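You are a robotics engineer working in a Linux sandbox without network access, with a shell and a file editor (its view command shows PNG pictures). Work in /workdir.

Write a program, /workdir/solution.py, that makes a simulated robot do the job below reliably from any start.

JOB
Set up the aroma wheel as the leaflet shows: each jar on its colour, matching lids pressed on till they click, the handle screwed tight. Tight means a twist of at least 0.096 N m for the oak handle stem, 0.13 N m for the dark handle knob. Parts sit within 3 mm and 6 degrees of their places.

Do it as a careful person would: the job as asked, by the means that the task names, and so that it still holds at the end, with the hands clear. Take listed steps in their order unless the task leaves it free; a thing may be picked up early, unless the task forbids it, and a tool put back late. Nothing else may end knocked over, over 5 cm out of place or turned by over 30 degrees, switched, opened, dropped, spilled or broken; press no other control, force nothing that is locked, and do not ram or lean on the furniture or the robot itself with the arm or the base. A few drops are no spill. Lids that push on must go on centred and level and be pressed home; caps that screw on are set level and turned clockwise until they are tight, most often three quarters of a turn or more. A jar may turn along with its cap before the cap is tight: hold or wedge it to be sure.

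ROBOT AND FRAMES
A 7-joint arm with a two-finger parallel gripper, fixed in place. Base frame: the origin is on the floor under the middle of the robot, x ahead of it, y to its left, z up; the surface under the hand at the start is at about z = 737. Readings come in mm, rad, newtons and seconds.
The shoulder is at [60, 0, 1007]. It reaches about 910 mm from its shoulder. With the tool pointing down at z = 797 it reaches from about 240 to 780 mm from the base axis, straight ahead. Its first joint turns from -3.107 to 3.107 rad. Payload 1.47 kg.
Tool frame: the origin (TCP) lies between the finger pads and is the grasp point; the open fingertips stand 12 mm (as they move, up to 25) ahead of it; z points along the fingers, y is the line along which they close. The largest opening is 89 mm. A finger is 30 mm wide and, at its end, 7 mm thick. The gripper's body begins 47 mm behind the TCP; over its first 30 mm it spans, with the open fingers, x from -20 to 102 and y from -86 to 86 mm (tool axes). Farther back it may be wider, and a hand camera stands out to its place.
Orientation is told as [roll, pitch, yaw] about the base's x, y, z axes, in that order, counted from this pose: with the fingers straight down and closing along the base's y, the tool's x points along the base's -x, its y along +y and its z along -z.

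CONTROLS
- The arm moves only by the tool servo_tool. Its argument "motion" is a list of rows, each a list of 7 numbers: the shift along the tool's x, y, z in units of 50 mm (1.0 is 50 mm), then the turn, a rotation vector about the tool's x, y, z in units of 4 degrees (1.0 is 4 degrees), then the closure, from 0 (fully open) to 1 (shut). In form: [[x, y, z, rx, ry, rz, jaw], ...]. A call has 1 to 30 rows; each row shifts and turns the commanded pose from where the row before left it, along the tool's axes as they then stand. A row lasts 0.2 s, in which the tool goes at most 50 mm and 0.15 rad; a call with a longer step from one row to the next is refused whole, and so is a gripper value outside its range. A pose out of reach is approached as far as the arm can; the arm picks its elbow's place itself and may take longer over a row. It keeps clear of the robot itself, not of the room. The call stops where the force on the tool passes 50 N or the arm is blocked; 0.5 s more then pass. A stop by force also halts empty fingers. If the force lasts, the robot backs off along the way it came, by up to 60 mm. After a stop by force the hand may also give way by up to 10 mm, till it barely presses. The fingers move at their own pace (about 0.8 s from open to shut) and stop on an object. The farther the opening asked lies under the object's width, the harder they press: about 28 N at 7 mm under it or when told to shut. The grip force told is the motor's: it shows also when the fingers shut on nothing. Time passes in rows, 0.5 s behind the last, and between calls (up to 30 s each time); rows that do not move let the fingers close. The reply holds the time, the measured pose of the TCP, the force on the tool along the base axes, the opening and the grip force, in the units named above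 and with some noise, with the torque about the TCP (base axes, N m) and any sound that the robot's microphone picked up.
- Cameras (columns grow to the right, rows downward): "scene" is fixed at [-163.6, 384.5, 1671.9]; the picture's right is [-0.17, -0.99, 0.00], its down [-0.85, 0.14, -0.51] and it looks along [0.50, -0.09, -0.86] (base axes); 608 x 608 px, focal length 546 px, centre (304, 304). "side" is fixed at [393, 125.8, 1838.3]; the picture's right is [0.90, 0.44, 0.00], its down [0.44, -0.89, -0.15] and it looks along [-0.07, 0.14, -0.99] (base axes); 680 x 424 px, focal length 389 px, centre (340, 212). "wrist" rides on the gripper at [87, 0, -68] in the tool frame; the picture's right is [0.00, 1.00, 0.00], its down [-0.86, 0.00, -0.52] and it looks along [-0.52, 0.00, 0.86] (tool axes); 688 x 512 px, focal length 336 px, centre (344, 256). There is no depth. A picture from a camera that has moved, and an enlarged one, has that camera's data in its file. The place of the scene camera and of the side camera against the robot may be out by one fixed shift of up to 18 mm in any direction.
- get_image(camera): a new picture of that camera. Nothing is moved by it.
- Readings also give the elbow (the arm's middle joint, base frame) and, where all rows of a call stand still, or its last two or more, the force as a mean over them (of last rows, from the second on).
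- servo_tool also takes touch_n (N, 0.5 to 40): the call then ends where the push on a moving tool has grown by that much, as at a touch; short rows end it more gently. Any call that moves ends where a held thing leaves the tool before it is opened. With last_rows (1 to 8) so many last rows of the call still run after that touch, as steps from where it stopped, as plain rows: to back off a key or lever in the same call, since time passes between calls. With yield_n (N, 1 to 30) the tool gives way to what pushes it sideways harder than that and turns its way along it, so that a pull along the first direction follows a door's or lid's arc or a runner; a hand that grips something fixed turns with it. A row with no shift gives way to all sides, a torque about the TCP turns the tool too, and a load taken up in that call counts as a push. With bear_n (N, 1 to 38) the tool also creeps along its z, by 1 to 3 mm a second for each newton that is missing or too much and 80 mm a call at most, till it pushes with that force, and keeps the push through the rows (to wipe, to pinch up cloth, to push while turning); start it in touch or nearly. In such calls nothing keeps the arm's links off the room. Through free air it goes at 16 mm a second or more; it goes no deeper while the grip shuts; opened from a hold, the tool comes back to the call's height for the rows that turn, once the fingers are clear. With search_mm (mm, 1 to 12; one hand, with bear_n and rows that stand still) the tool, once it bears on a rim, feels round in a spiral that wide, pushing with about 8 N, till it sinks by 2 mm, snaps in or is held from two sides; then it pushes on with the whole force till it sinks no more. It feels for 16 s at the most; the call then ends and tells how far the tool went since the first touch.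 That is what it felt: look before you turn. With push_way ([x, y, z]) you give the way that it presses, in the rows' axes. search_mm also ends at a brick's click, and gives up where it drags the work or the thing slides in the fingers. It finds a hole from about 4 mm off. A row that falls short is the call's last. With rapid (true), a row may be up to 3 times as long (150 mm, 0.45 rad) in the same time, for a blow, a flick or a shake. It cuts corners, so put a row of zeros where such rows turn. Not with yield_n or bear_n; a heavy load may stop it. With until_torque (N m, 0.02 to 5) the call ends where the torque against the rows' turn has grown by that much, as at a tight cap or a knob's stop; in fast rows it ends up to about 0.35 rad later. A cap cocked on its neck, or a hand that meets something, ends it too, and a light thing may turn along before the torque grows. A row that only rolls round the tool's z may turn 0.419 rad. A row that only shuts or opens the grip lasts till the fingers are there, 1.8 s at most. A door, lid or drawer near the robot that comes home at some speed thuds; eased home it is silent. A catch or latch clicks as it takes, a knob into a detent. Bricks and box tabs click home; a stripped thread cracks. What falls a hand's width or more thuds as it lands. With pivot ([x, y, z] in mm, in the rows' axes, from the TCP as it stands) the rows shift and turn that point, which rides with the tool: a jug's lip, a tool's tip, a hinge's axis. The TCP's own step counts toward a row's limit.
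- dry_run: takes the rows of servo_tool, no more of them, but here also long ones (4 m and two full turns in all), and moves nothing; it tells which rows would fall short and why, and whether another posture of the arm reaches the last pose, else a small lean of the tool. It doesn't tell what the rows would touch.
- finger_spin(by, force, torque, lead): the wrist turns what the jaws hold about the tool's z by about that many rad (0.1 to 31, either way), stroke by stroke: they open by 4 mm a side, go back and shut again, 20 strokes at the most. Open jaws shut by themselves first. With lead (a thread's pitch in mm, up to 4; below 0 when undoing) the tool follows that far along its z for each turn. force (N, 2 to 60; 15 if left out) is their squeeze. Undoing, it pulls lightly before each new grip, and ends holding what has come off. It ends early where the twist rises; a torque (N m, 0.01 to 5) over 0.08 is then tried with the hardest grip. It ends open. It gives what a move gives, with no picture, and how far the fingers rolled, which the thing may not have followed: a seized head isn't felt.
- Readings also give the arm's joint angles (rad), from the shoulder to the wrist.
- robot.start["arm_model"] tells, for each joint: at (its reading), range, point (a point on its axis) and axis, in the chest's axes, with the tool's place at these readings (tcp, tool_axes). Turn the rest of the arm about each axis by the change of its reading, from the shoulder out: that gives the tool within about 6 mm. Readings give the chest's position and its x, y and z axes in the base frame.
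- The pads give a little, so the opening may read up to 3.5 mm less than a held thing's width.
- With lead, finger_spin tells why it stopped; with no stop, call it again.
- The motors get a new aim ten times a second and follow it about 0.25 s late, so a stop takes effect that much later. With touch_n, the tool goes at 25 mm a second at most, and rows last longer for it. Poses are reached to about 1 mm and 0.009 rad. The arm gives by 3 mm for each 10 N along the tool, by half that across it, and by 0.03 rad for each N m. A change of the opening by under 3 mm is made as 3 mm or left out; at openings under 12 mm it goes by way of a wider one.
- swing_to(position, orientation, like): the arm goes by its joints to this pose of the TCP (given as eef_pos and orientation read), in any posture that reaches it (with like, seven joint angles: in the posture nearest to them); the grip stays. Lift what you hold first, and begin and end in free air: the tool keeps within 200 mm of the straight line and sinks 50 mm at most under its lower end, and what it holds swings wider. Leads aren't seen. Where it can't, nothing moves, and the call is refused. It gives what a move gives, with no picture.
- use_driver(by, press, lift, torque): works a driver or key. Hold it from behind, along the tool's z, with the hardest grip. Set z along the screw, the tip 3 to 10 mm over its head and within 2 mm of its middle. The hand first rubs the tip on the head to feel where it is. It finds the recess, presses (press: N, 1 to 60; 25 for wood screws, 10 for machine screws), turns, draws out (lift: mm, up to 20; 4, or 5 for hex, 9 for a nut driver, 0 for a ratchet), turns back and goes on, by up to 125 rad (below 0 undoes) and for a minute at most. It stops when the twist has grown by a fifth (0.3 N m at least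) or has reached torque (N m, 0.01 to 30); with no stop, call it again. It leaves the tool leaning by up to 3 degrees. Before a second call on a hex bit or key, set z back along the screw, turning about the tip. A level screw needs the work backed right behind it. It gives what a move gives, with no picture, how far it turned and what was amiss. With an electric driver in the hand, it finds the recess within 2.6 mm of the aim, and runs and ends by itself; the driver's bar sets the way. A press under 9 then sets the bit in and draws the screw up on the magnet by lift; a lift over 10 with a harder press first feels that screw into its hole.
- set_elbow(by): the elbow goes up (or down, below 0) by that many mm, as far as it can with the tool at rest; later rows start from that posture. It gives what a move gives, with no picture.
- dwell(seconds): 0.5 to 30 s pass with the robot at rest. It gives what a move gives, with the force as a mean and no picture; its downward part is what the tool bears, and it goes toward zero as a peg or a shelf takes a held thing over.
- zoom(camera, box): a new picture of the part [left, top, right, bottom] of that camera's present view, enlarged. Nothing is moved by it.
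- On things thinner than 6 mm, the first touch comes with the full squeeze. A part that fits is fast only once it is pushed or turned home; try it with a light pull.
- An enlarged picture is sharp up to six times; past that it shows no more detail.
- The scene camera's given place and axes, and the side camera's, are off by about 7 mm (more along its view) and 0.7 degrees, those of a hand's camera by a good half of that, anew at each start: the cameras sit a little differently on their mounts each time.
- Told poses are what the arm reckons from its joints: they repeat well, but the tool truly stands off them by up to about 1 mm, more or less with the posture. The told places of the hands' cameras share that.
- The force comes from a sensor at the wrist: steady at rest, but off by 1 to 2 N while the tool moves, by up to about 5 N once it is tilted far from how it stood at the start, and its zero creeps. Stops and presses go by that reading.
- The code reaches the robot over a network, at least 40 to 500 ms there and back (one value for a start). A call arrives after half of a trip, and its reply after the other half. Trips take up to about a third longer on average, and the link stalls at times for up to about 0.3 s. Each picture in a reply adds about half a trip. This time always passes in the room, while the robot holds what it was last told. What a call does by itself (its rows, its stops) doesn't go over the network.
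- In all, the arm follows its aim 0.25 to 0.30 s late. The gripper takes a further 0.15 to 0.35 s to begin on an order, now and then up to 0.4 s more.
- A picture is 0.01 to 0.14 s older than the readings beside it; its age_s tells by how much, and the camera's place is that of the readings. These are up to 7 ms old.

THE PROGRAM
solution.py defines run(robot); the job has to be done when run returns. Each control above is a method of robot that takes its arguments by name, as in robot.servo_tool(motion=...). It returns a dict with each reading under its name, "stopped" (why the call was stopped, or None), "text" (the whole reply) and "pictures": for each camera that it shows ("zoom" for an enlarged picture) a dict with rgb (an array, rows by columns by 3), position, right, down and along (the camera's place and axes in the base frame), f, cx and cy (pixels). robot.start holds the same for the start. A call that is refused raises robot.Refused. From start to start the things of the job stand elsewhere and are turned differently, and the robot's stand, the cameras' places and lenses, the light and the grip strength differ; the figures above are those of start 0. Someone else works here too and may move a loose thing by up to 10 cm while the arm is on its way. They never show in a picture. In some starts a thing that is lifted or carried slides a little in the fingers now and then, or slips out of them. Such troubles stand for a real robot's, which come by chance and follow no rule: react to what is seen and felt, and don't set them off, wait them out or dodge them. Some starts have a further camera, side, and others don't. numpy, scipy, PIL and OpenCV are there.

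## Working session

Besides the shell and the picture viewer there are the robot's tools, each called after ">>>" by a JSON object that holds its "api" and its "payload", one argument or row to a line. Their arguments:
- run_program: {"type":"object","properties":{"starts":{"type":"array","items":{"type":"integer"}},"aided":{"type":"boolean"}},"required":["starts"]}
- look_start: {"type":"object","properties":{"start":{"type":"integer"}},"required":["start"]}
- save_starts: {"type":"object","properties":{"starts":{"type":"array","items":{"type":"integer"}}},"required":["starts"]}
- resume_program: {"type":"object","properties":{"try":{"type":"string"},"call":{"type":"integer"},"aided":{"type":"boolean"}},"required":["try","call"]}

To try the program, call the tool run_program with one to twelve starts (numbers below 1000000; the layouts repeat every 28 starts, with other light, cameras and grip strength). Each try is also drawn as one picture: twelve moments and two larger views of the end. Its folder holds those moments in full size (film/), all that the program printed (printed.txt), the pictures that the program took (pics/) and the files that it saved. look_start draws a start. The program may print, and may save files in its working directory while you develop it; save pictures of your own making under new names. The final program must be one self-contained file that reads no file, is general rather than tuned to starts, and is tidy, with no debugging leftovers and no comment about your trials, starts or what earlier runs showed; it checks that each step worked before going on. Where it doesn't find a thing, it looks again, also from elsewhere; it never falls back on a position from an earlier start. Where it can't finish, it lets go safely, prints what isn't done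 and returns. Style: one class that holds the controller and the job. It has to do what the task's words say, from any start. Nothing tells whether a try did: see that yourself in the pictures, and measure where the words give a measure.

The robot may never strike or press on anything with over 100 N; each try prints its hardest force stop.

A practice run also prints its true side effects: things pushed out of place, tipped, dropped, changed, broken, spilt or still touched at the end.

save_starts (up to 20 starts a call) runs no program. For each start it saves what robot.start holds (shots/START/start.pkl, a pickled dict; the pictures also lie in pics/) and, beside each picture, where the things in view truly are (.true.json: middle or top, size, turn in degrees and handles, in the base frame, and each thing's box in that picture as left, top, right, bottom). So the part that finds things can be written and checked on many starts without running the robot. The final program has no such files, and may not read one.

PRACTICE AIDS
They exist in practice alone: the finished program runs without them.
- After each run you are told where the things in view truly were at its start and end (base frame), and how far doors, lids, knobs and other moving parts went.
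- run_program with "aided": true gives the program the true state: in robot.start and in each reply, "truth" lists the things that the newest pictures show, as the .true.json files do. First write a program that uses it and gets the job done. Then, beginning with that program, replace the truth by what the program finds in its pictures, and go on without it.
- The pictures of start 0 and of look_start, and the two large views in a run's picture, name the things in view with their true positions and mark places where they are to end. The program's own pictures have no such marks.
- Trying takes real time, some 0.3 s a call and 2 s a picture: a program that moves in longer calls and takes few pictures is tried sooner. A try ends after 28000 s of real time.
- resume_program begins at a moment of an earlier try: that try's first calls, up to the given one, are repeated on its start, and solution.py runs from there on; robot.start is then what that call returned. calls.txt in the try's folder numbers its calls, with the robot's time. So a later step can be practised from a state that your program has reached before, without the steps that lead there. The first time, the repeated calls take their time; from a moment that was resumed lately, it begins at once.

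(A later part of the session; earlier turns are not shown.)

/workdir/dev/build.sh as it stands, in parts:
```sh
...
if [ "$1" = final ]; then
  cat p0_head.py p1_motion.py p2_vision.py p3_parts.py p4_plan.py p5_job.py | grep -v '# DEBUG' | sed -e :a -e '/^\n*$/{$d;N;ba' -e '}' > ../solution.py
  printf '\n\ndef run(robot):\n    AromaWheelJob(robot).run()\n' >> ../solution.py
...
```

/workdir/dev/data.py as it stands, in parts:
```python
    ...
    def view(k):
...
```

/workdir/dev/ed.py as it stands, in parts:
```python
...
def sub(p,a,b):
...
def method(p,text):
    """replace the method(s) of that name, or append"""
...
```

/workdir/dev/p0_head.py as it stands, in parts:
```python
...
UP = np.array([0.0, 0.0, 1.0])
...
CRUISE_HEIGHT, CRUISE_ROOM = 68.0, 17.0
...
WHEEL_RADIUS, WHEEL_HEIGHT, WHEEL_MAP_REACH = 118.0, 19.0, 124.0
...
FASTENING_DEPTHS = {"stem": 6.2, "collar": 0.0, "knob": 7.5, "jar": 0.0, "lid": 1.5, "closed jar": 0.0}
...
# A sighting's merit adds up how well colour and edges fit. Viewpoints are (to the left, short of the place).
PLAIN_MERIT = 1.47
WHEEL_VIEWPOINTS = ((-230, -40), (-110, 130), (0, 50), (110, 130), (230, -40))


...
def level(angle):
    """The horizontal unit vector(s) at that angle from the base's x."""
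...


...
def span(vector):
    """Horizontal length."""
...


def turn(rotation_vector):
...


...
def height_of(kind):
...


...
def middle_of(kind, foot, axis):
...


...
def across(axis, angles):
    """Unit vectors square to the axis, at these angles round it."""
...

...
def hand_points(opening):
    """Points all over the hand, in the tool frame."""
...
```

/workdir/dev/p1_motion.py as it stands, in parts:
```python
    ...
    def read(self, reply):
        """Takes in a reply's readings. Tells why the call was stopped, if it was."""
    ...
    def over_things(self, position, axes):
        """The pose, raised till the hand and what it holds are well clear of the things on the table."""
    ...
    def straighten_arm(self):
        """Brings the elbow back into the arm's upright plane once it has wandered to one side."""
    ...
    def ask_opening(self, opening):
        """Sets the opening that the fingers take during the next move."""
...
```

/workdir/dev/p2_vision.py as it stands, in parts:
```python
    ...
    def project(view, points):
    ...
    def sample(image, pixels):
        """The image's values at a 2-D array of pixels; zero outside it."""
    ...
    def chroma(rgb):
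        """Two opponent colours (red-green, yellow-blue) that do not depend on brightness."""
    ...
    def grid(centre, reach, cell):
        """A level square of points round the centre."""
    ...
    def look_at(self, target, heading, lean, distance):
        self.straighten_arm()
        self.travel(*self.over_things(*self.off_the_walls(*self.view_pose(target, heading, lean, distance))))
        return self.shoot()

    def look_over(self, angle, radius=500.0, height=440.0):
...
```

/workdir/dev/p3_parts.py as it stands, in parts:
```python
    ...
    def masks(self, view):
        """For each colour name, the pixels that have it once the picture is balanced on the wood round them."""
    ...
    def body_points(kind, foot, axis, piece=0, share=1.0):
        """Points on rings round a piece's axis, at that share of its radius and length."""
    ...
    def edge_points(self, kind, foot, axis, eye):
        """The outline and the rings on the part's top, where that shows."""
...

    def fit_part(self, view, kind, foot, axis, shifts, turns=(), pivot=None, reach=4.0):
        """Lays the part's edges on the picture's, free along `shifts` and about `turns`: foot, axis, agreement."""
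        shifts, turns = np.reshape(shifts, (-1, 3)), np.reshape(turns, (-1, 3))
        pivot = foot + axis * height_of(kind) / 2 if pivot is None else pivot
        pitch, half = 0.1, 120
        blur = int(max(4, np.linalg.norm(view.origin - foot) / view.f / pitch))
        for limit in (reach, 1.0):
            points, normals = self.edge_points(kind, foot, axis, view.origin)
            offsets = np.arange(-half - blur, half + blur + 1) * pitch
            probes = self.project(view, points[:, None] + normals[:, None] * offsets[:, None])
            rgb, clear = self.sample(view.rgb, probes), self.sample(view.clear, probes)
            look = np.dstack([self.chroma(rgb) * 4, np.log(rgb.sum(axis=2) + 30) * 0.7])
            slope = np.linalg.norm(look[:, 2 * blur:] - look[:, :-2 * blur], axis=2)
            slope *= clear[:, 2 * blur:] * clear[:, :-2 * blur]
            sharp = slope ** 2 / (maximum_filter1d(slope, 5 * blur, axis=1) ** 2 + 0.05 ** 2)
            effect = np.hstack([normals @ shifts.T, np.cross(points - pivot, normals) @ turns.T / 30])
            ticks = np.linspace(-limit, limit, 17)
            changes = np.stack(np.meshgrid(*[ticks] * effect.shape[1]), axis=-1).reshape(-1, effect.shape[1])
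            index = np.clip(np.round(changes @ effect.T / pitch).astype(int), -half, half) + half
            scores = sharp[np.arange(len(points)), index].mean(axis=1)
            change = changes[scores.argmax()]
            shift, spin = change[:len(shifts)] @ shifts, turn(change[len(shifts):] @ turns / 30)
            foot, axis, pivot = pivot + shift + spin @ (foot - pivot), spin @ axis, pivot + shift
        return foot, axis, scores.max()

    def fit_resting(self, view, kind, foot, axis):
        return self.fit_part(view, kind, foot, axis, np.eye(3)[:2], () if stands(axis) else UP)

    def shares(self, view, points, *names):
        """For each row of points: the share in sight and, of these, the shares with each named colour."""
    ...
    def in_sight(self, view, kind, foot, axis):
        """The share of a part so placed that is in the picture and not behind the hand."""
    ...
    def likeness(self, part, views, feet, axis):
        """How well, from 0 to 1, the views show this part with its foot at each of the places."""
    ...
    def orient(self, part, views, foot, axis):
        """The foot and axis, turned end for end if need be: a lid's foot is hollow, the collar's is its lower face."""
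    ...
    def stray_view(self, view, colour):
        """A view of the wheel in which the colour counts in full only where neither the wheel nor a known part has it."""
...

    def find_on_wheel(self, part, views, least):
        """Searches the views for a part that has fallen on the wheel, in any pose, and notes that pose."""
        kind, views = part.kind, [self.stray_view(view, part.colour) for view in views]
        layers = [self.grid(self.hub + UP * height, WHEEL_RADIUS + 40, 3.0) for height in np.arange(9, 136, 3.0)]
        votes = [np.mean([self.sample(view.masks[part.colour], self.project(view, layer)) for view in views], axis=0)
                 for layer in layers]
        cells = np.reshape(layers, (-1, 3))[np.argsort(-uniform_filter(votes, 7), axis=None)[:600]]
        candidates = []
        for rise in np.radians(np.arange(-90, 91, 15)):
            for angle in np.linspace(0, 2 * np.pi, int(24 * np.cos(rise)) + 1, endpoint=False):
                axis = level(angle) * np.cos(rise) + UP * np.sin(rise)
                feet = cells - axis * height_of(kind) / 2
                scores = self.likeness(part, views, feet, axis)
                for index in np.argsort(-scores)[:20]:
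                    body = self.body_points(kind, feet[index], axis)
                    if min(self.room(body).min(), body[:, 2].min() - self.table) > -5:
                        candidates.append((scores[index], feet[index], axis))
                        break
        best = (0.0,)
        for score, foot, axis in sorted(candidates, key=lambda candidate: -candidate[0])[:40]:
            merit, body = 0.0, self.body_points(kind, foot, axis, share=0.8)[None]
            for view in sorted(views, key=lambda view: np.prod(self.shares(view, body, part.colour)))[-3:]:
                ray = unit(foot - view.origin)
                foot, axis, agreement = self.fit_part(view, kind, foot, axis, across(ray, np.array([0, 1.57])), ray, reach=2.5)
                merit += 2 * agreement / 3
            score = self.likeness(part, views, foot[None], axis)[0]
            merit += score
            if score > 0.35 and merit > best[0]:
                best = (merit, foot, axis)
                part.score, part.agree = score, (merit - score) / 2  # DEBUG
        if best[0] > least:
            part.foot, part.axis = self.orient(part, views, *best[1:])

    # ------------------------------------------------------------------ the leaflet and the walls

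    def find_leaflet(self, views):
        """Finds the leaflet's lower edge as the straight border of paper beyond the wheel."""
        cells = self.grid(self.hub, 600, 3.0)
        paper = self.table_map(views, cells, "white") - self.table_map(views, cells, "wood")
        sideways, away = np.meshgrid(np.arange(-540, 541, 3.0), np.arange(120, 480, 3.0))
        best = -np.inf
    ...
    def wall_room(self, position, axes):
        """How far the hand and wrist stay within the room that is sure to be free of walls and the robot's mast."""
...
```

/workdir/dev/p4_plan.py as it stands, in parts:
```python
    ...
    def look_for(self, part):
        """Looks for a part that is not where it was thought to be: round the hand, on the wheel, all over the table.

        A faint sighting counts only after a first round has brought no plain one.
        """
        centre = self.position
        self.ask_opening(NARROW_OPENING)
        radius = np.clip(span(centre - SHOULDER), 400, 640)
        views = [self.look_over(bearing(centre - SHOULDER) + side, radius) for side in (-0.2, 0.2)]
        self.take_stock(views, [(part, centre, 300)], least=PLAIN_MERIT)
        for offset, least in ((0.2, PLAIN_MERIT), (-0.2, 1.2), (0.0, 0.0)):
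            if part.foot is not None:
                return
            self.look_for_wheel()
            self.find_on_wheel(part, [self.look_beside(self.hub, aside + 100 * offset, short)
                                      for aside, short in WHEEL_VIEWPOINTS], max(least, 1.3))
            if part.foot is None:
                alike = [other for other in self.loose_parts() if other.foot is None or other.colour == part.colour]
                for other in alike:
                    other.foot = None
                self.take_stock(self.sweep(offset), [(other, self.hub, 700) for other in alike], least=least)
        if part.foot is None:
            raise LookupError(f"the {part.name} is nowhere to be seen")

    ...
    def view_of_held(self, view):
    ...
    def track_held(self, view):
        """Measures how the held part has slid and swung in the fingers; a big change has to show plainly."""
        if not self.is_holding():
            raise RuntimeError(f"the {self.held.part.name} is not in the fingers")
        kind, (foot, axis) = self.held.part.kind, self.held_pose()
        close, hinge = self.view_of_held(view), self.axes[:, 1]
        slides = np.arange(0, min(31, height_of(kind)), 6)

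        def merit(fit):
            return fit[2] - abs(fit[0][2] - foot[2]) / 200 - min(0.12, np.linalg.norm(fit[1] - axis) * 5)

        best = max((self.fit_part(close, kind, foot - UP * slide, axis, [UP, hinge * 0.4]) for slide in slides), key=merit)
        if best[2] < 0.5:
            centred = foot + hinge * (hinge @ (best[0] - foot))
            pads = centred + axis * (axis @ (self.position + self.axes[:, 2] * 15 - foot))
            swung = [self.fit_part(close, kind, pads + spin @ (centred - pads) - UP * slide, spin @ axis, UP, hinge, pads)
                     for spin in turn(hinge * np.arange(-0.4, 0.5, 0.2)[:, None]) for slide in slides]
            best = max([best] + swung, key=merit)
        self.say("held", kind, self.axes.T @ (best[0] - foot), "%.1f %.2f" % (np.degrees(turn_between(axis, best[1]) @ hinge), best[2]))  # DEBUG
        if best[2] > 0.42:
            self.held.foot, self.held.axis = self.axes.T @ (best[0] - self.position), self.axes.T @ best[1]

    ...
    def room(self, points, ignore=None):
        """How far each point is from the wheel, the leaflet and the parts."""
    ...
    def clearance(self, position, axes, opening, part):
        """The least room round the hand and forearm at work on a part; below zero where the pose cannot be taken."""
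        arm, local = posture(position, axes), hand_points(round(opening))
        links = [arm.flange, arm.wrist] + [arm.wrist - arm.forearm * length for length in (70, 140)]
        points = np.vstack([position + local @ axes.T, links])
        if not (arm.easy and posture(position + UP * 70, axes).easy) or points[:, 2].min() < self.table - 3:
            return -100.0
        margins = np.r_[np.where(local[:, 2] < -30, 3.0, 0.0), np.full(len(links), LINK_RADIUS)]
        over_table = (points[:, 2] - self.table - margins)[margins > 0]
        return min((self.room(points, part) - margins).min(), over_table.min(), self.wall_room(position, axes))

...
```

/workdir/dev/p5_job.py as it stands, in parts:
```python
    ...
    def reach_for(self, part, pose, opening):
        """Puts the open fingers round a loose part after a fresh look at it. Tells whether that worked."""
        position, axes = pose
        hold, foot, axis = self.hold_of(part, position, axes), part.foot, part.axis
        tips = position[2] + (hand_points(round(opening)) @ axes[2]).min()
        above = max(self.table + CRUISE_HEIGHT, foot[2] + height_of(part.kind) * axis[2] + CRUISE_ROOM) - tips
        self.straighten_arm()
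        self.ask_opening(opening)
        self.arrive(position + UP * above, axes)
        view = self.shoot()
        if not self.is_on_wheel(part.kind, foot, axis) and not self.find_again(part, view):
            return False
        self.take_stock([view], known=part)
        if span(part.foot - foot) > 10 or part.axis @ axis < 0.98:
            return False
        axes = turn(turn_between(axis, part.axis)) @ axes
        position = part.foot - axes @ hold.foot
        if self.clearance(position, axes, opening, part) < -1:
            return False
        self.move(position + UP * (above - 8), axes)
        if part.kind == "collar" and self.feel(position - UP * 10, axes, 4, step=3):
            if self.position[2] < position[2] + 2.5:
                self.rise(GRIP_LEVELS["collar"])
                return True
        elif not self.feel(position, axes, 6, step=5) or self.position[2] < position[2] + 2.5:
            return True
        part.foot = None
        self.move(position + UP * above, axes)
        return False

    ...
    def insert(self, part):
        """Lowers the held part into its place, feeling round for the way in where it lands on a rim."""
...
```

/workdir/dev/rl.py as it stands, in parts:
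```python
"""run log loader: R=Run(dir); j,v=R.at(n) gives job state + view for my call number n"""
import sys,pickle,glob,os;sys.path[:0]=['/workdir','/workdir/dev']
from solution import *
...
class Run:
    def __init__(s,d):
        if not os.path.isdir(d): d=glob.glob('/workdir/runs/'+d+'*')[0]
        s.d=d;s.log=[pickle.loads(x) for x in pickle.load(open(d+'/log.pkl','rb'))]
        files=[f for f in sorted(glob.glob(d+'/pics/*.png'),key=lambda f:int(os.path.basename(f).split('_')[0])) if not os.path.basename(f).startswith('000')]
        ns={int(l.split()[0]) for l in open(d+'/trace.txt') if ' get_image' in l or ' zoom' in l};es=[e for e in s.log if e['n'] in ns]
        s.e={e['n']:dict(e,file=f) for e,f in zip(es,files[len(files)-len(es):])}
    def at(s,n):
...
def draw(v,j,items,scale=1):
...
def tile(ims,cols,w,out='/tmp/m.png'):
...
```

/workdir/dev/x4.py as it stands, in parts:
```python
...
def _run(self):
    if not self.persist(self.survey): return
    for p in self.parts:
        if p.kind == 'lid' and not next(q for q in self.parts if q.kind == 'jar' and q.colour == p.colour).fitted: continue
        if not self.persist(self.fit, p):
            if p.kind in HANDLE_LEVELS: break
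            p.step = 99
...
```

```bash
cd /workdir && cat > dev/wcases.py <<'E'
import sys;sys.path.insert(0,'/workdir/dev')
from rl import *
TN={'pink':'rose','orange':'peach','green':'apple','yellow':'lemon','white':'vanilla','blue':'violet','purple':'plum','red':'cherry'}
def cases(pattern,per=1,nv=5):
    for d in sorted(glob.glob('/workdir/runs/'+pattern)):
        R=Run(d); ims=[]; cnt={}
        for l in open(d+'/trace.txt'):
            if 'get_image' in l: ims.append(int(l.split()[0]))
            if '# onwheel' in l:
                name=' '.join(l.split()[2:4]); cnt[name]=cnt.get(name,0)+1
                if cnt[name]>per or ims[-1] not in R.e: continue
                vs=[R.at(n)[1] for n in ims[-nv:]]; j=R.at(ims[-1])[0]; p=next(p for p in j.parts if p.name==name)
                tn=p.colour+' jar lid' if p.kind=='lid' else TN[p.colour]+' aroma jar' if 'jar' in p.kind else name
                t=next((x for n in ims[-nv:] for x in R.e[n]['truth'] or [] if x['name']==tn),None)
                yield d[-2:]+':%d'%ims[-1],j,p,vs,t
E
python3 - <<'E'
import re
p='/workdir/dev/rl.py';s=open(p).read()
s=s.replace("s.e={e['n']:dict(e,file=f) for e,f in zip(es,files[len(files)-len(es):])}","s.e={e['n']:dict(e,file=f) for e,f in zip(es,files if len(files)-len(es)==1 else files[len(files)-len(es):])}")
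open(p,'w').write(s)
E
cat > /tmp/t.py <<'E'
import sys;sys.path.insert(0,'/workdir/dev')
from wcases import *
ims=[]
for tag,j,p,vs,t in cases('018*'):
    home=j.home(p)+UP*FASTENING_DEPTHS[p.kind]; out=[]
    for v in vs:
        if j.in_sight(v,p.kind,home,UP)>0.9:
            out.append((j.fit_part(v,p.kind,home,UP,np.eye(3)[:2],reach=1.0)[2], j.shares(v,j.body_points(p.kind,home,UP,share=0.7)[None],p.colour)[1][0]))
    print(tag,p.name,np.array(out).T.round(2).tolist(),t and ((np.array(t['centre'])-middle_of(p.kind,home,UP)).round(),t['tilt']))
    for v in (vs[1],vs[4]):
        c=j.project(v,j.hub+UP*40).astype(int); im=np.pad(np.clip(v.rgb[...,::-1]*1.25,0,255).astype(np.uint8),((200,200),(200,200),(0,0)))
        im=np.ascontiguousarray(im[c[1]+70:c[1]+330,c[0]+60:c[0]+340]); cv2.putText(im,tag[:2]+p.name,(2,14),0,.5,(255,255,255),1); ims.append(im)
tile(ims,8,250)
E
rm -f /tmp/m.png; python3 /tmp/t.py
```

```text
64:307 blue jar [[0.34, 0.34, 0.42, 0.46, 0.42], [0.52, 1.0, 1.0, 1.0, 1.0]] (array([ 9., -5., -2.]), 64)
64:463 pink lid [[0.41, 0.34, 0.42, 0.34], [0.65, 0.92, 1.0, 0.65]] (array([-49., -56., -35.]), 90)
65:114 oak stem [[0.43, 0.29, 0.41, 0.47, 0.24], [0.43, 0.53, 0.98, 1.0, 0.63]] None
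66:112 brass collar [[0.69, 0.57, 0.59, 0.62], [1.0, 1.0, 1.0, 1.0]] (array([-1., -1., -1.]), 0)
66:183 dark knob [[0.25, 0.27, 0.2], [0.0, 0.0, 0.0]] None
66:341 green jar [[0.32, 0.38, 0.37, 0.35, 0.28], [0.9, 1.0, 0.97, 0.78, 0.78]] (array([-7., -9., -1.]), 63)
66:728 green lid [[0.36, 0.44, 0.33, 0.42], [0.4, 0.9, 0.92, 0.42]] (array([ 45.,  34., -45.]), 180)Traceback (most recent call last):
  File "/tmp/t.py", line 4, in <module>
    for tag,j,p,vs,t in cases('018*'):
                        ~~~~~^^^^^^^^
  File "/workdir/dev/wcases.py", line 8, in cases
    if 'get_image' in l: ims.append(int(l.split()[0]))
                                    ~~~^^^^^^^^^^^^^^
ValueError: invalid literal for int() with base 10: 'return'
```

View /tmp/m.png

```text
The path /tmp/m.png does not exist. Please provide a valid path.
```

```bash
cd /workdir && sed -i "s/if 'get_image' in l: ims/if 'get_image' in l and l[0]!=' ': ims/" dev/wcases.py && sed -i "s/if ' get_image' in l or ' zoom' in l}/if l[0]!=' ' and (' get_image' in l or ' zoom' in l)}/" dev/rl.py && python3 /tmp/t.py | tail -n +8
```

```text
67:94 oak stem [[0.52, 0.37, 0.4, 0.4, 0.27], [0.75, 0.08, 0.13, 0.07, 0.05]] None
67:237 pink jar [[0.51, 0.32, 0.5, 0.34], [0.57, 0.72, 0.78, 0.47]] (array([-34., -23., -10.]), 90)
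67:426 yellow jar [[0.39, 0.41, 0.41, 0.45], [0.85, 1.0, 1.0, 0.9]] (array([  51., -452., -769.]), 91)
68:131 brass collar [[0.65, 0.61, 0.61, 0.63], [1.0, 1.0, 1.0, 1.0]] (array([-1., -0., -0.]), 0)
69:109 brass collar [[0.68, 0.69, 0.58, 0.66], [0.97, 1.0, 1.0, 1.0]] (array([-2.,  0., -0.]), 0)
69:631 white lid [[0.57, 0.57, 0.64], [1.0, 1.0, 1.0]] None
```

View /tmp/m.png

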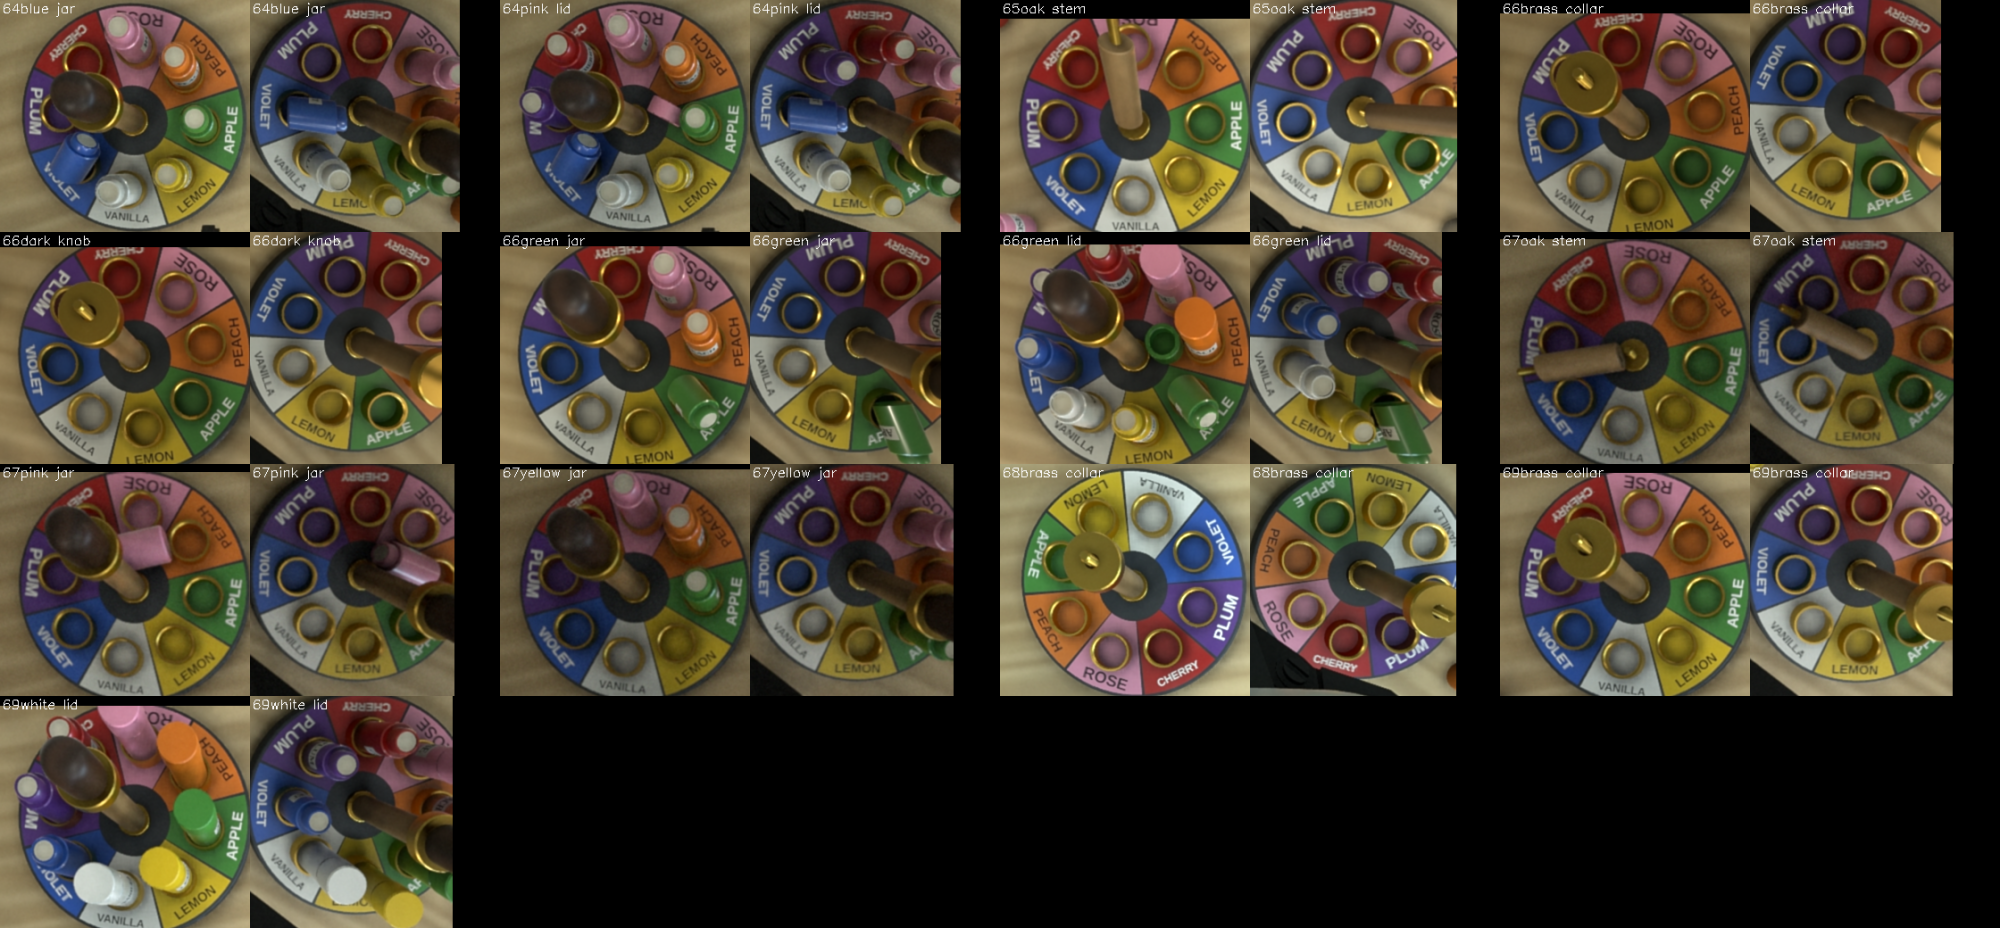

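```bash
cd /workdir && cat > /tmp/e2.py <<'E'
import sys; sys.path.insert(0,'/workdir/dev')
from ed import *
H,M,V,P,L,J='p0_head.py','p1_motion.py','p2_vision.py','p3_parts.py','p4_plan.py','p5_job.py'
method(P,'''
    def edge_profiles(self, view, kind, foot, axis):
        """The part's edge points, their normals, and along each normal how much the picture looks like an edge."""
        points, normals = self.edge_points(kind, foot, axis, view.origin)
        blur = int(max(4, np.linalg.norm(view.origin - foot) / view.f / PROFILE_PITCH))
        offsets = np.arange(-PROFILE_HALF - blur, PROFILE_HALF + blur + 1) * PROFILE_PITCH
        probes = self.project(view, points[:, None] + normals[:, None] * offsets[:, None])
        rgb, clear = self.sample(view.rgb, probes), self.sample(view.clear, probes)
        look = np.dstack([self.chroma(rgb) * 4, np.log(rgb.sum(axis=2) + 30) * 0.7])
        slope = np.linalg.norm(look[:, 2 * blur:] - look[:, :-2 * blur], axis=2)
        slope *= clear[:, 2 * blur:] * clear[:, :-2 * blur]
        return points, normals, slope ** 2 / (maximum_filter1d(slope, 5 * blur, axis=1) ** 2 + 0.05 ** 2)

    def fit_part(self, views, kind, foot, axis, shifts, turns=(), pivot=None, reach=4.0):
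        """Lays the part's edges on the pictures', free along `shifts` and about `turns`: foot, axis, agreement."""
        shifts, turns = np.reshape(shifts, (-1, 3)), np.reshape(turns, (-1, 3))
        pivot = middle_of(kind, foot, axis) if pivot is None else pivot
        for limit in (reach, 1.0):
            points, normals, sharp = map(np.vstack, zip(*(self.edge_profiles(view, kind, foot, axis) for view in views)))
            effect = np.hstack([normals @ shifts.T, np.cross(points - pivot, normals) @ turns.T / 30])
            ticks = np.linspace(-limit, limit, 17)
            changes = np.stack(np.meshgrid(*[ticks] * effect.shape[1]), axis=-1).reshape(-1, effect.shape[1])
            index = np.clip(np.round(changes @ effect.T / PROFILE_PITCH).astype(int), -PROFILE_HALF, PROFILE_HALF)
            scores = sharp[np.arange(len(points)), index + PROFILE_HALF].mean(axis=1)
            change = changes[scores.argmax()]
            shift, spin = change[:len(shifts)] @ shifts, turn(change[len(shifts):] @ turns / 30)
            foot, axis, pivot = pivot + shift + spin @ (foot - pivot), spin @ axis, pivot + shift
        return foot, axis, scores.max()
'''.replace('def edge_profiles','def fit_part',1))
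sub(P,'def fit_part(self, view, kind, foot, axis):','def edge_profiles(self, view, kind, foot, axis):')
sub(P,'return self.fit_part(view, kind','return self.fit_part([view], kind')
s=open('/workdir/dev/'+L).read().replace('close, hinge = self.view_of_held(view),','close, hinge = [self.view_of_held(view)],');open('/workdir/dev/'+L,'w').write(s)
sub(H,'PLAIN_MERIT = 1.47\n','PLAIN_MERIT = 1.47\nPROFILE_PITCH, PROFILE_HALF = 0.1, 120\n')
method(P,'''
    def find_on_wheel(self, part, views, least):
        """Likely poses (foot, axis) of a part on the wheel: where its colour is out of place, and at its own place."""
        kind, home = part.kind, self.home(part) + UP * FASTENING_DEPTHS[part.kind]
        layers = [self.grid(self.hub + UP * height, WHEEL_RADIUS + 40, 3.0) for height in np.arange(9, 136, 3.0)]
        votes = [np.mean([self.sample(view.masks[part.colour], self.project(view, layer)) for view in views], axis=0)
                 for layer in layers]
        cells = np.reshape(layers, (-1, 3))[np.argsort(-uniform_filter(votes, 7), axis=None)[:600]]
        strays, at_home = [], [(home, UP)]
        for rise in np.radians(np.arange(-90, 91, 15)):
            for angle in np.linspace(0, 2 * np.pi, int(24 * np.cos(rise)) + 1, endpoint=False):
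                axis = level(angle) * np.cos(rise) + UP * np.sin(rise)
                feet = cells - axis * height_of(kind) / 2
                scores = self.likeness(part, views, feet, axis)
                index = next((i for i in np.argsort(-scores)[:20] if self.is_possible(kind, feet[i], axis)), None)
                if index is not None:
                    strays.append((scores[index], feet[index], axis))
                if kind == "jar":
                    at_home.append((home + (UP - axis) * height_of(kind) / 2, axis))
        return [pose for _, *pose in sorted(strays, key=lambda stray: -stray[0])[:40]] + at_home

    def is_possible(self, kind, foot, axis):
        """Whether a part so placed would keep out of the table and the things on it."""
        body = np.vstack([self.body_points(kind, foot, axis), self.body_points(kind, foot, axis, share=0.6)])
        return min(self.room(body).min(), body[:, 2].min() - self.table) > -5

    def find_on_wheel2(self, part, views, least):
        """Searches the views for a part that has fallen on the wheel, in any pose, and notes that pose."""
        kind, stray_views = part.kind, [self.stray_view(view, part.colour) for view in views]
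        best = (least, None, part.axis)
        part.score, part.agree = 0, 0  # DEBUG
        for foot, axis in self.guesses_on_wheel(part, stray_views):
            body = self.body_points(kind, foot, axis, share=0.8)[None]
            telling = sorted(views, key=lambda view: np.prod(self.shares(view, body, part.colour)))[-4:]
            foot, axis, _ = self.fit_part(telling, kind, foot, axis, np.eye(3), reach=10.0)
            foot, axis, _ = self.fit_part(telling, kind, foot, axis, (), across(axis, np.radians([0, 90])))
            foot, axis, agreement = self.fit_part(telling, kind, foot, axis, np.eye(3), reach=2.0)
            body = self.body_points(kind, foot, axis, share=0.8)[None]
            cover = np.mean([self.shares(view, body, part.colour)[1] for view in telling])
            score = max(self.likeness(part, stray_views, foot[None], axis)[0], 0.5 * min(cover, 0.8))
            if score + 2 * agreement > part.score + 2 * part.agree and self.is_possible(kind, foot, axis): part.score, part.agree, part.pose = score, agreement, (foot, axis)  # DEBUG
            if score + 2 * agreement > best[0] and self.is_possible(kind, foot, axis):
                best = (score + 2 * agreement, foot, axis)
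        part.foot, part.axis = best[1:] if best[1] is None else self.orient(part, views, *best[1:])
''')
sub(P,'def find_on_wheel(self, part, views, least):','def guesses_on_wheel(self, part, views):')
sub(P,'find_on_wheel2','find_on_wheel')
E
python3 /tmp/e2.py && dev/build.sh && cat > dev/wtest.py <<'E'
import sys,time;sys.path.insert(0,'/workdir/dev')
from wcases import *
for pat in sys.argv[1:]:
  for tag,j,p,vs,t in cases(pat,nv=5 if pat[:3]>'017' else 3):
    t0=time.time(); j.find_on_wheel(p,vs,1.0); f,a=p.pose; m=middle_of(p.kind,f,a)
    print(pat[:3],tag,p.name,'%.2f = %.2f %.2f'%(p.score+2*p.agree,p.score,p.agree),(f-j.home(p)).round(),'tilt %.0f'%np.degrees(np.arccos(p.axis[2])),t and ((np.array(t['centre'])-m).round().tolist(),t['tilt']),'%.0fs'%(time.time()-t0),flush=True)
E
(OMP_NUM_THREADS=1 timeout 560 python3 dev/wtest.py '018*6[456]' > /tmp/a.txt 2>&1 &  OMP_NUM_THREADS=1 timeout 560 python3 dev/wtest.py '018*6[789]' > /tmp/b.txt 2>&1; wait); cat /tmp/a.txt /tmp/b.txt
```

```text
018 64:307 blue jar 1.56 = 0.40 0.58 [ 23. -12.  32.] tilt 126 ([5.0, -2.0, 6.0], 64) 41s
018 64:463 pink lid 2.04 = 0.65 0.69 [-41. -56. -24.] tilt 89 ([-0.0, -0.0, -1.0], 90) 9s
018 65:114 oak stem 2.18 = 0.82 0.68 [-1. -1. 11.] tilt 30 None 19s
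018 66:112 brass collar 1.82 = 0.59 0.62 [-1.  0. -0.] tilt 1 ([-1.0, -1.0, -1.0], 0) 9s
Traceback (most recent call last):
  File "/workdir/dev/wtest.py", line 5, in <module>
    t0=time.time(); j.find_on_wheel(p,vs,1.0); f,a=p.pose; m=middle_of(p.kind,f,a)
                                                   ^^^^^^
AttributeError: 'types.SimpleNamespace' object has no attribute 'pose'
018 67:94 oak stem 2.02 = 0.70 0.66 [-8.  2. 17.] tilt 89 None 20s
018 67:237 pink jar 1.63 = 0.41 0.61 [-17. -40.  16.] tilt 89 ([-0.0, -1.0, -1.0], 90) 42s
018 67:426 yellow jar 1.41 = 0.40 0.50 [-11. -29.  32.] tilt 121 ([54.0, -443.0, -764.0], 91) 38s
018 68:131 brass collar 1.99 = 0.51 0.74 [-1. -1.  9.] tilt 2 ([-0.0, 0.0, -0.0], 0) 9s
018 69:109 brass collar 1.91 = 0.62 0.64 [-0. -0.  0.] tilt 1 ([-1.0, 0.0, -0.0], 0) 9s
018 69:631 white lid 1.54 = 0.40 0.57 [0. 0. 2.] tilt 4 None 7s
```

```bash
cd /workdir && sed -i 's/t0=time.time(); j.find/p.pose=(j.hub,UP); t0=time.time(); j.find/' dev/wtest.py && cat > /tmp/t.py <<'E'
import sys;sys.path.insert(0,'/workdir/dev')
from wcases import *
ims=[]
for tag,j,p,vs,t in cases('018*6[467]'):
    if p.kind!='jar' or p.colour=='pink': continue
    kind='jar'; sv=[j.stray_view(v,p.colour) for v in vs]; res=[]
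    for foot,axis in j.guesses_on_wheel(p,sv):
        body=j.body_points(kind,foot,axis,share=0.8)[None]
        tl=sorted(vs,key=lambda v:np.prod(j.shares(v,body,p.colour)))[-4:]
        foot,axis,a0=j.fit_part(tl,kind,foot,axis,np.eye(3),reach=10.)
        if a0<0.42: continue
        foot,axis,_=j.fit_part(tl,kind,foot,axis,(),across(axis,np.radians([0,90])))
        foot,axis,a=j.fit_part(tl,kind,foot,axis,np.eye(3),reach=2.)
        body=j.body_points(kind,foot,axis,share=0.8)[None]
        res.append((a,a0,np.mean([j.shares(v,body,p.colour)[1] for v in tl]),j.likeness(p,sv,foot[None],axis)[0],j.is_possible(kind,foot,axis),foot,axis))
    res.sort(key=lambda r:-r[0]); print(tag)
    for r in res[:6]: print('  ',np.array(r[:5],float),(np.array(t['centre'])-middle_of(kind,*r[5:])).round(),np.degrees(np.arccos(r[6][2])).round())
    f,a=res[0][5:]
    for v in vs:
        c=(j.project(v,middle_of(kind,f,a))*2).astype(int); im=np.pad(draw(v,j,[(j.edge_points(kind,f,a,v.origin)[0],(255,255,0))],2),((200,200),(200,200),(0,0)))
        ims.append(np.ascontiguousarray(im[c[1]+100:c[1]+300,c[0]+100:c[0]+300]))
tile(ims,5,220)
E
rm -f /tmp/m.png; python3 /tmp/t.py
```

```text
64:307
   [0.58 0.54 0.97 0.11 1.  ] [ 5. -2.  6.] 126.0
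   [0.58 0.52 0.97 0.12 0.  ] [ 5. -2.  7.] 129.0
   [0.56 0.49 0.98 0.29 1.  ] [ 0. -2. -4.] 69.0
   [0.54 0.53 0.93 0.08 1.  ] [ 3. -4. 10.] 90.0
   [0.54 0.52 0.96 0.04 0.  ] [ 3. -2. 11.] 95.0
   [0.53 0.52 0.97 0.04 1.  ] [11. -4. -0.] 151.0
66:341
   [0.57 0.52 0.92 0.24 1.  ] [ 0. -2.  0.] 64.0
   [0.55 0.49 0.92 0.24 1.  ] [ 0. -2. -2.] 66.0
   [0.52 0.49 0.87 0.17 1.  ] [-3. -7. -1.] 137.0
   [0.52 0.5  0.84 0.22 1.  ] [-1. -2.  2.] 101.0
   [0.5  0.49 0.89 0.25 1.  ] [-1. -3.  1.] 118.0
   [0.5  0.46 0.84 0.23 1.  ] [-1. -5. -2.] 139.0
67:426
   [0.52 0.48 0.9  0.05 0.  ] [  47. -450. -757.] 149.0
   [0.5  0.49 0.99 0.11 1.  ] [  54. -443. -764.] 121.0
   [0.5  0.49 0.85 0.04 0.  ] [  43. -449. -758.] 134.0
   [0.5  0.49 0.9  0.03 1.  ] [  52. -454. -761.] 165.0
   [0.48 0.46 0.86 0.06 0.  ] [  44. -452. -759.] 137.0
   [0.48 0.48 0.88 0.04 0.  ] [  44. -447. -759.] 134.0
```

View /tmp/m.png

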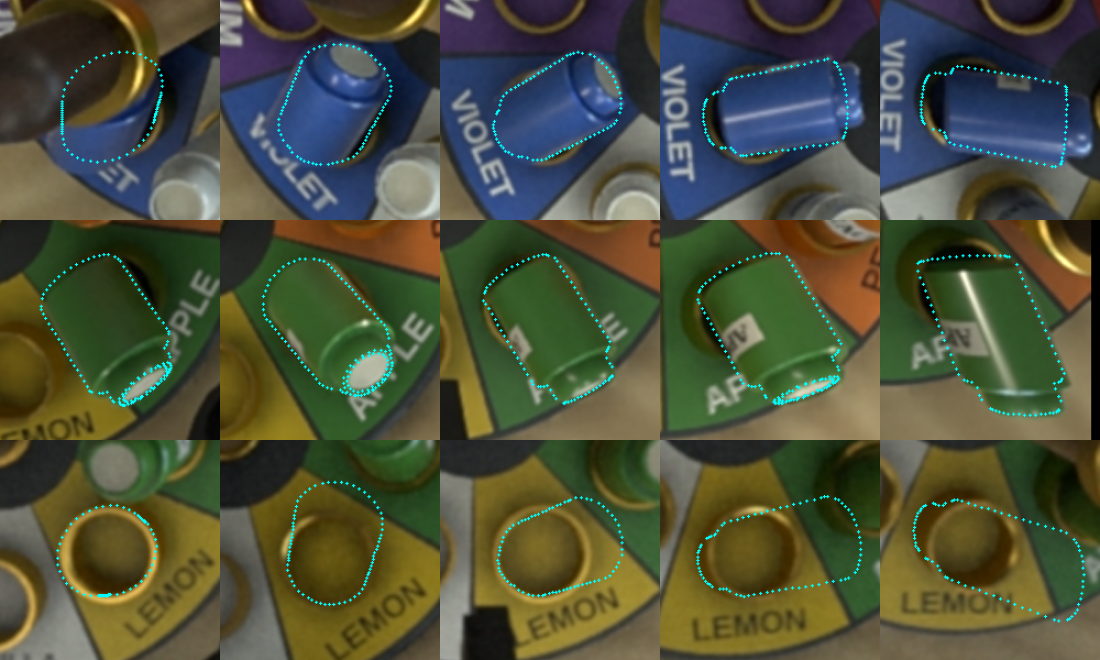

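```bash
cd /workdir && cat > /tmp/e3.py <<'E'
import sys; sys.path.insert(0,'/workdir/dev')
from ed import *
H,M,V,P,L,J='p0_head.py','p1_motion.py','p2_vision.py','p3_parts.py','p4_plan.py','p5_job.py'
sub(P,'score = max(self.likeness(part, stray_views, foot[None], axis)[0], 0.5 * min(cover, 0.8))','score = 0.7 * self.likeness(part, stray_views, foot[None], axis)[0] + 0.3 * cover')
sub(P,'if kind == "jar":\n                    at_home','if kind == "jar" and rise >= 0:\n                    at_home')
E
python3 /tmp/e3.py && dev/build.sh && (OMP_NUM_THREADS=1 timeout 570 python3 dev/wtest.py '018*' '017*6[123]' > /tmp/a.txt 2>&1 &  OMP_NUM_THREADS=1 timeout 570 python3 dev/wtest.py '017*t5?' '017*60'  > /tmp/b.txt 2>&1; wait); cat /tmp/a.txt /tmp/b.txt; dev/tr.sh 018_start68 132 140 170;  dev/tr.sh 018_start67 238 241 170
```

```text
018 64:307 blue jar 1.62 = 0.49 0.56 [-12.   7.  18.] tilt 69 ([0.0, -2.0, -4.0], 64) 31s
018 64:463 pink lid 2.07 = 0.68 0.69 [-41. -56. -24.] tilt 89 ([-0.0, -0.0, -1.0], 90) 8s
018 65:114 oak stem 2.22 = 0.87 0.68 [-1. -1. 11.] tilt 30 None 19s
018 66:112 brass collar 1.94 = 0.71 0.62 [-1.  0. -0.] tilt 1 ([-1.0, -1.0, -1.0], 0) 9s
018 66:183 dark knob 0.00 = 0.00 0.00 [   0.    0. -107.] tilt 0 None 7s
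018 66:341 green jar 1.59 = 0.44 0.57 [ 7. 11. 13.] tilt 64 ([0.0, -2.0, 0.0], 63) 29s
018 66:728 green lid 1.85 = 0.54 0.65 [ 46.  35. -26.] tilt 178 ([-1.0, -1.0, -2.0], 180) 8s
018 67:94 oak stem 2.09 = 0.77 0.66 [-8.  2. 17.] tilt 89 None 18s
018 67:237 pink jar 1.75 = 0.53 0.61 [-17. -40.  16.] tilt 89 ([-0.0, -1.0, -1.0], 90) 29s
018 67:426 yellow jar 1.21 = 0.38 0.41 [  9. -15.  18.] tilt 96 ([40.0, -461.0, -759.0], 91) 26s
018 68:131 brass collar 2.14 = 0.66 0.74 [-1. -1.  9.] tilt 2 ([-0.0, 0.0, -0.0], 0) 9s
018 69:109 brass collar 2.02 = 0.73 0.64 [-0. -0.  0.] tilt 1 ([-1.0, 0.0, -0.0], 0) 9s
018 69:631 white lid 1.62 = 0.48 0.57 [0. 0. 2.] tilt 4 None 7s
017 61:93 oak stem 1.48 = 0.70 0.39 [-92.  23.  26.] tilt 99 None 13s
017 61:1606 green lid 2.20 = 0.88 0.66 [-36. -10. -21.] tilt 13 ([1.0, -0.0, -1.0], 19) 6s
017 61:1749 blue lid 1.57 = 0.48 0.55 [-1. -2.  1.] tilt 2 None 6s
017 62:116 oak stem 1.83 = 0.88 0.48 [ 0. -0.  6.] tilt 0 None 11s
017 62:159 brass collar 2.12 = 0.93 0.59 [-59.  20. -59.] tilt 1 None 6s
017 62:204 dark knob 1.10 = 0.49 0.31 [-150.  -88.  -10.] tilt 94 None 5s
017 63:257 orange jar 1.48 = 0.24 0.62 [-34.  64.  37.] tilt 178 ([32.0, -72.0, 17.0], 30) 20s
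017 56:89 oak stem 0.89 = 0.09 0.40 [  15. -117.   39.] tilt 0 None 13s
017 56:319 dark knob 1.23 = 0.19 0.52 [  35. -148.  -69.] tilt 155 None 7s
017 56:493 orange jar 1.40 = 0.23 0.59 [ 66. -27.  38.] tilt 179 ([-66.0, 27.0, 13.0], 0) 23s
017 56:601 green jar 1.82 = 0.81 0.51 [  30. -104.   16.] tilt 91 ([-0.0, 1.0, 0.0], 91) 22s
017 56:906 blue lid 1.26 = 0.18 0.54 [-66.  28. -42.] tilt 163 None 8s
017 56:1052 red lid 1.71 = 0.54 0.58 [ -3.  40. -22.] tilt 29 ([-1.0, 0.0, -0.0], 18) 6s
017 57:110 brass collar 1.44 = 0.54 0.45 [ 24.  15. -56.] tilt 70 ([2.0, 1.0, -0.0], 90) 7s
017 58:88 oak stem 1.65 = 0.74 0.46 [-34.  -9.  26.] tilt 104 None 12s
017 58:820 white lid 2.19 = 0.77 0.71 [-15.  90. -25.] tilt 89 None 5s
017 59:92 oak stem 1.96 = 0.84 0.56 [ 0. -1.  5.] tilt 0 None 11s
017 59:135 brass collar 1.46 = 0.74 0.36 [  9. -37. -49.] tilt 56 ([-2.0, -7.0, -14.0], 180) 6s
017 59:384 green jar 1.70 = 0.66 0.52 [-27.  -3.  26.] tilt 106 ([0.0, -0.0, -0.0], 105) 21s
017 59:506 yellow jar 1.58 = 0.73 0.42 [-56. -86.  26.] tilt 135 ([3.0, -11.0, -12.0], 90) 20s
017 59:696 orange lid 1.59 = 0.22 0.68 [-70.  16. -26.] tilt 2 ([388.0, -257.0, -10.0], 90) 6s
017 60:90 oak stem 1.72 = 0.82 0.45 [0. 0. 5.] tilt 0 None 12s
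017 60:269 orange jar 1.32 = 0.42 0.45 [-16. -21.  44.] tilt 166 ([10.0, 8.0, 4.0], 66) 21s
017 60:422 green jar 1.38 = 0.40 0.49 [ 1. 13. 14.] tilt 64 ([-1.0, -1.0, 0.0], 62) 21s
017 60:552 white jar 1.23 = 0.46 0.39 [12.  5. 16.] tilt 71 ([0.0, -0.0, 0.0], 68) 21s
017 60:1100 blue jar 1.55 = 0.61 0.47 [-13.  -2.  29.] tilt 112 ([-0.0, 1.0, 2.0], 115) 21s
132 pick>reach_for>straighten_arm swing_to  386.6 [204.0,405.1,1073.4] [0.6,-0.2,0.7] [0.02,0.08,0.0] 13.7 0.0 [1.3,-0.0,-0.0,1.4,0.0] 
133 arrive>travel  m12 390.8 [398.9,345.4,891.7] [0.3,-0.9,0.4] [0.14,0.04,0.0] 61.9 0.1 [1.0,-0.2,0.0,0.9,-0.0] 
135 reach_for>move  m2 392.4 [399.3,345.7,884.2] [0.2,-0.8,0.4] [0.13,0.03,0.0] 61.9 0.0 [1.0,-0.2,0.0,0.9,-0.0] 
136 pick>reach_for>feel  m8 touch=4 394.8 [399.4,345.7,860.9] [0.1,-0.7,0.4] [0.11,0.01,0.0] 61.9 0.0 [1.0,-0.2,0.1,0.8,-0.0] 
137 pick>reach_for>feel  m3 touch=6 396.2 [398.9,345.6,870.9] [0.4,-0.5,0.2] [0.07,0.05,0.0] 61.9 0.2 [1.0,-0.2,0.0,0.8,-0.0] 
138 take_upright>pick>grip  m1 397.8 [400.3,345.4,873.7] [1.1,-1.7,5.2] [-0.02,-0.03,0.0] 34.6 1.6 [1.0,-0.2,0.0,0.9,-0.0] 
139 take_upright>pick>grip  m1 399.6 [400.0,345.5,873.8] [0.6,-0.4,0.1] [0.06,0.07,0.0] 58.0 0.1 [1.0,-0.2,0.0,0.9,-0.0] 
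  # PRINT Trying again: the fingers missed the brass collar
140 rise>move  m4 401.2 [399.4,345.5,913.6] [0.5,-0.5,0.2] [0.08,0.06,0.0] 58.0 0.0 [1.0,-0.2,0.0,1.0,-0.0] 
238 pick>reach_for>straighten_arm swing_to  742.2 [241.3,390.1,1079.5] [-0.1,0.6,0.5] [-0.08,0.0,-0.02] 13.4 0.1 [1.1,0.0,0.0,1.4,-0.0] 
239 arrive>travel  m15 746.8 [506.6,377.1,854.8] [-9.4,10.1,14.4] [0.05,-0.14,-0.05] 66.9 10.4 [0.8,-0.2,0.1,1.7,-0.1] 
240 travel>move  m2 748.5 [519.6,355.7,831.4] [1.1,0.5,1.3] [0.06,-0.17,0.01] 60.5 0.1 [0.8,-0.2,0.1,1.7,-0.1] 
  # PRINT Trying again: the arm did not get to where it was sent
241 rise>move  m4 750.6 [518.1,357.9,872.3] [0.1,4.3,0.8] [0.17,-0.19,-0.16] 60.2 1.5 [0.8,-0.2,0.1,1.7,-0.1] 
```

```bash
cd /workdir && cat > /tmp/e4.py <<'E'
import sys; sys.path.insert(0,'/workdir/dev')
from ed import *
H,M,V,P,L,J='p0_head.py','p1_motion.py','p2_vision.py','p3_parts.py','p4_plan.py','p5_job.py'
sub(P,'self.body_points(kind, foot, axis, share=0.6)])\n        return min','self.body_points(kind, foot, axis, share=0.3)])\n        return min')
sub(P,'if score + 2 * agreement > best[0] and self','if score + 2 * agreement > best[0] and cover > 0.45 and self')
sub(J,'''        tips = position[2] + (hand_points(round(opening)) @ axes[2]).min()
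        above = max(self.table + CRUISE_HEIGHT, foot[2] + height_of(part.kind) * axis[2] + CRUISE_ROOM) - tips
        self.straighten_arm()
        self.ask_opening(opening)
''','''        self.straighten_arm()
        self.ask_opening(opening)
        above = self.over_things(position, axes)[0][2] - position[2]
''')
sub(L,'''        return min((self.room(points, part) - margins).min(), over_table.min(), self.wall_room(position, axes))''','''        lifts = (0, 25, 50, 75) if span(position - self.hub) < WHEEL_RADIUS else (0,)
        room = min((self.room(points + UP * lift, part) - margins).min() for lift in lifts)
        return min(room, over_table.min(), self.wall_room(position, axes))''')
sub(L,'max(least, 1.3))','max(least, 1.35))')
sub('x4.py',"q.colour == p.colour).fitted: continue","q.colour == p.colour).fitted: p.step = 99; continue")
E
python3 /tmp/e4.py && dev/build.sh x4.py
```

```text
(no output)
```

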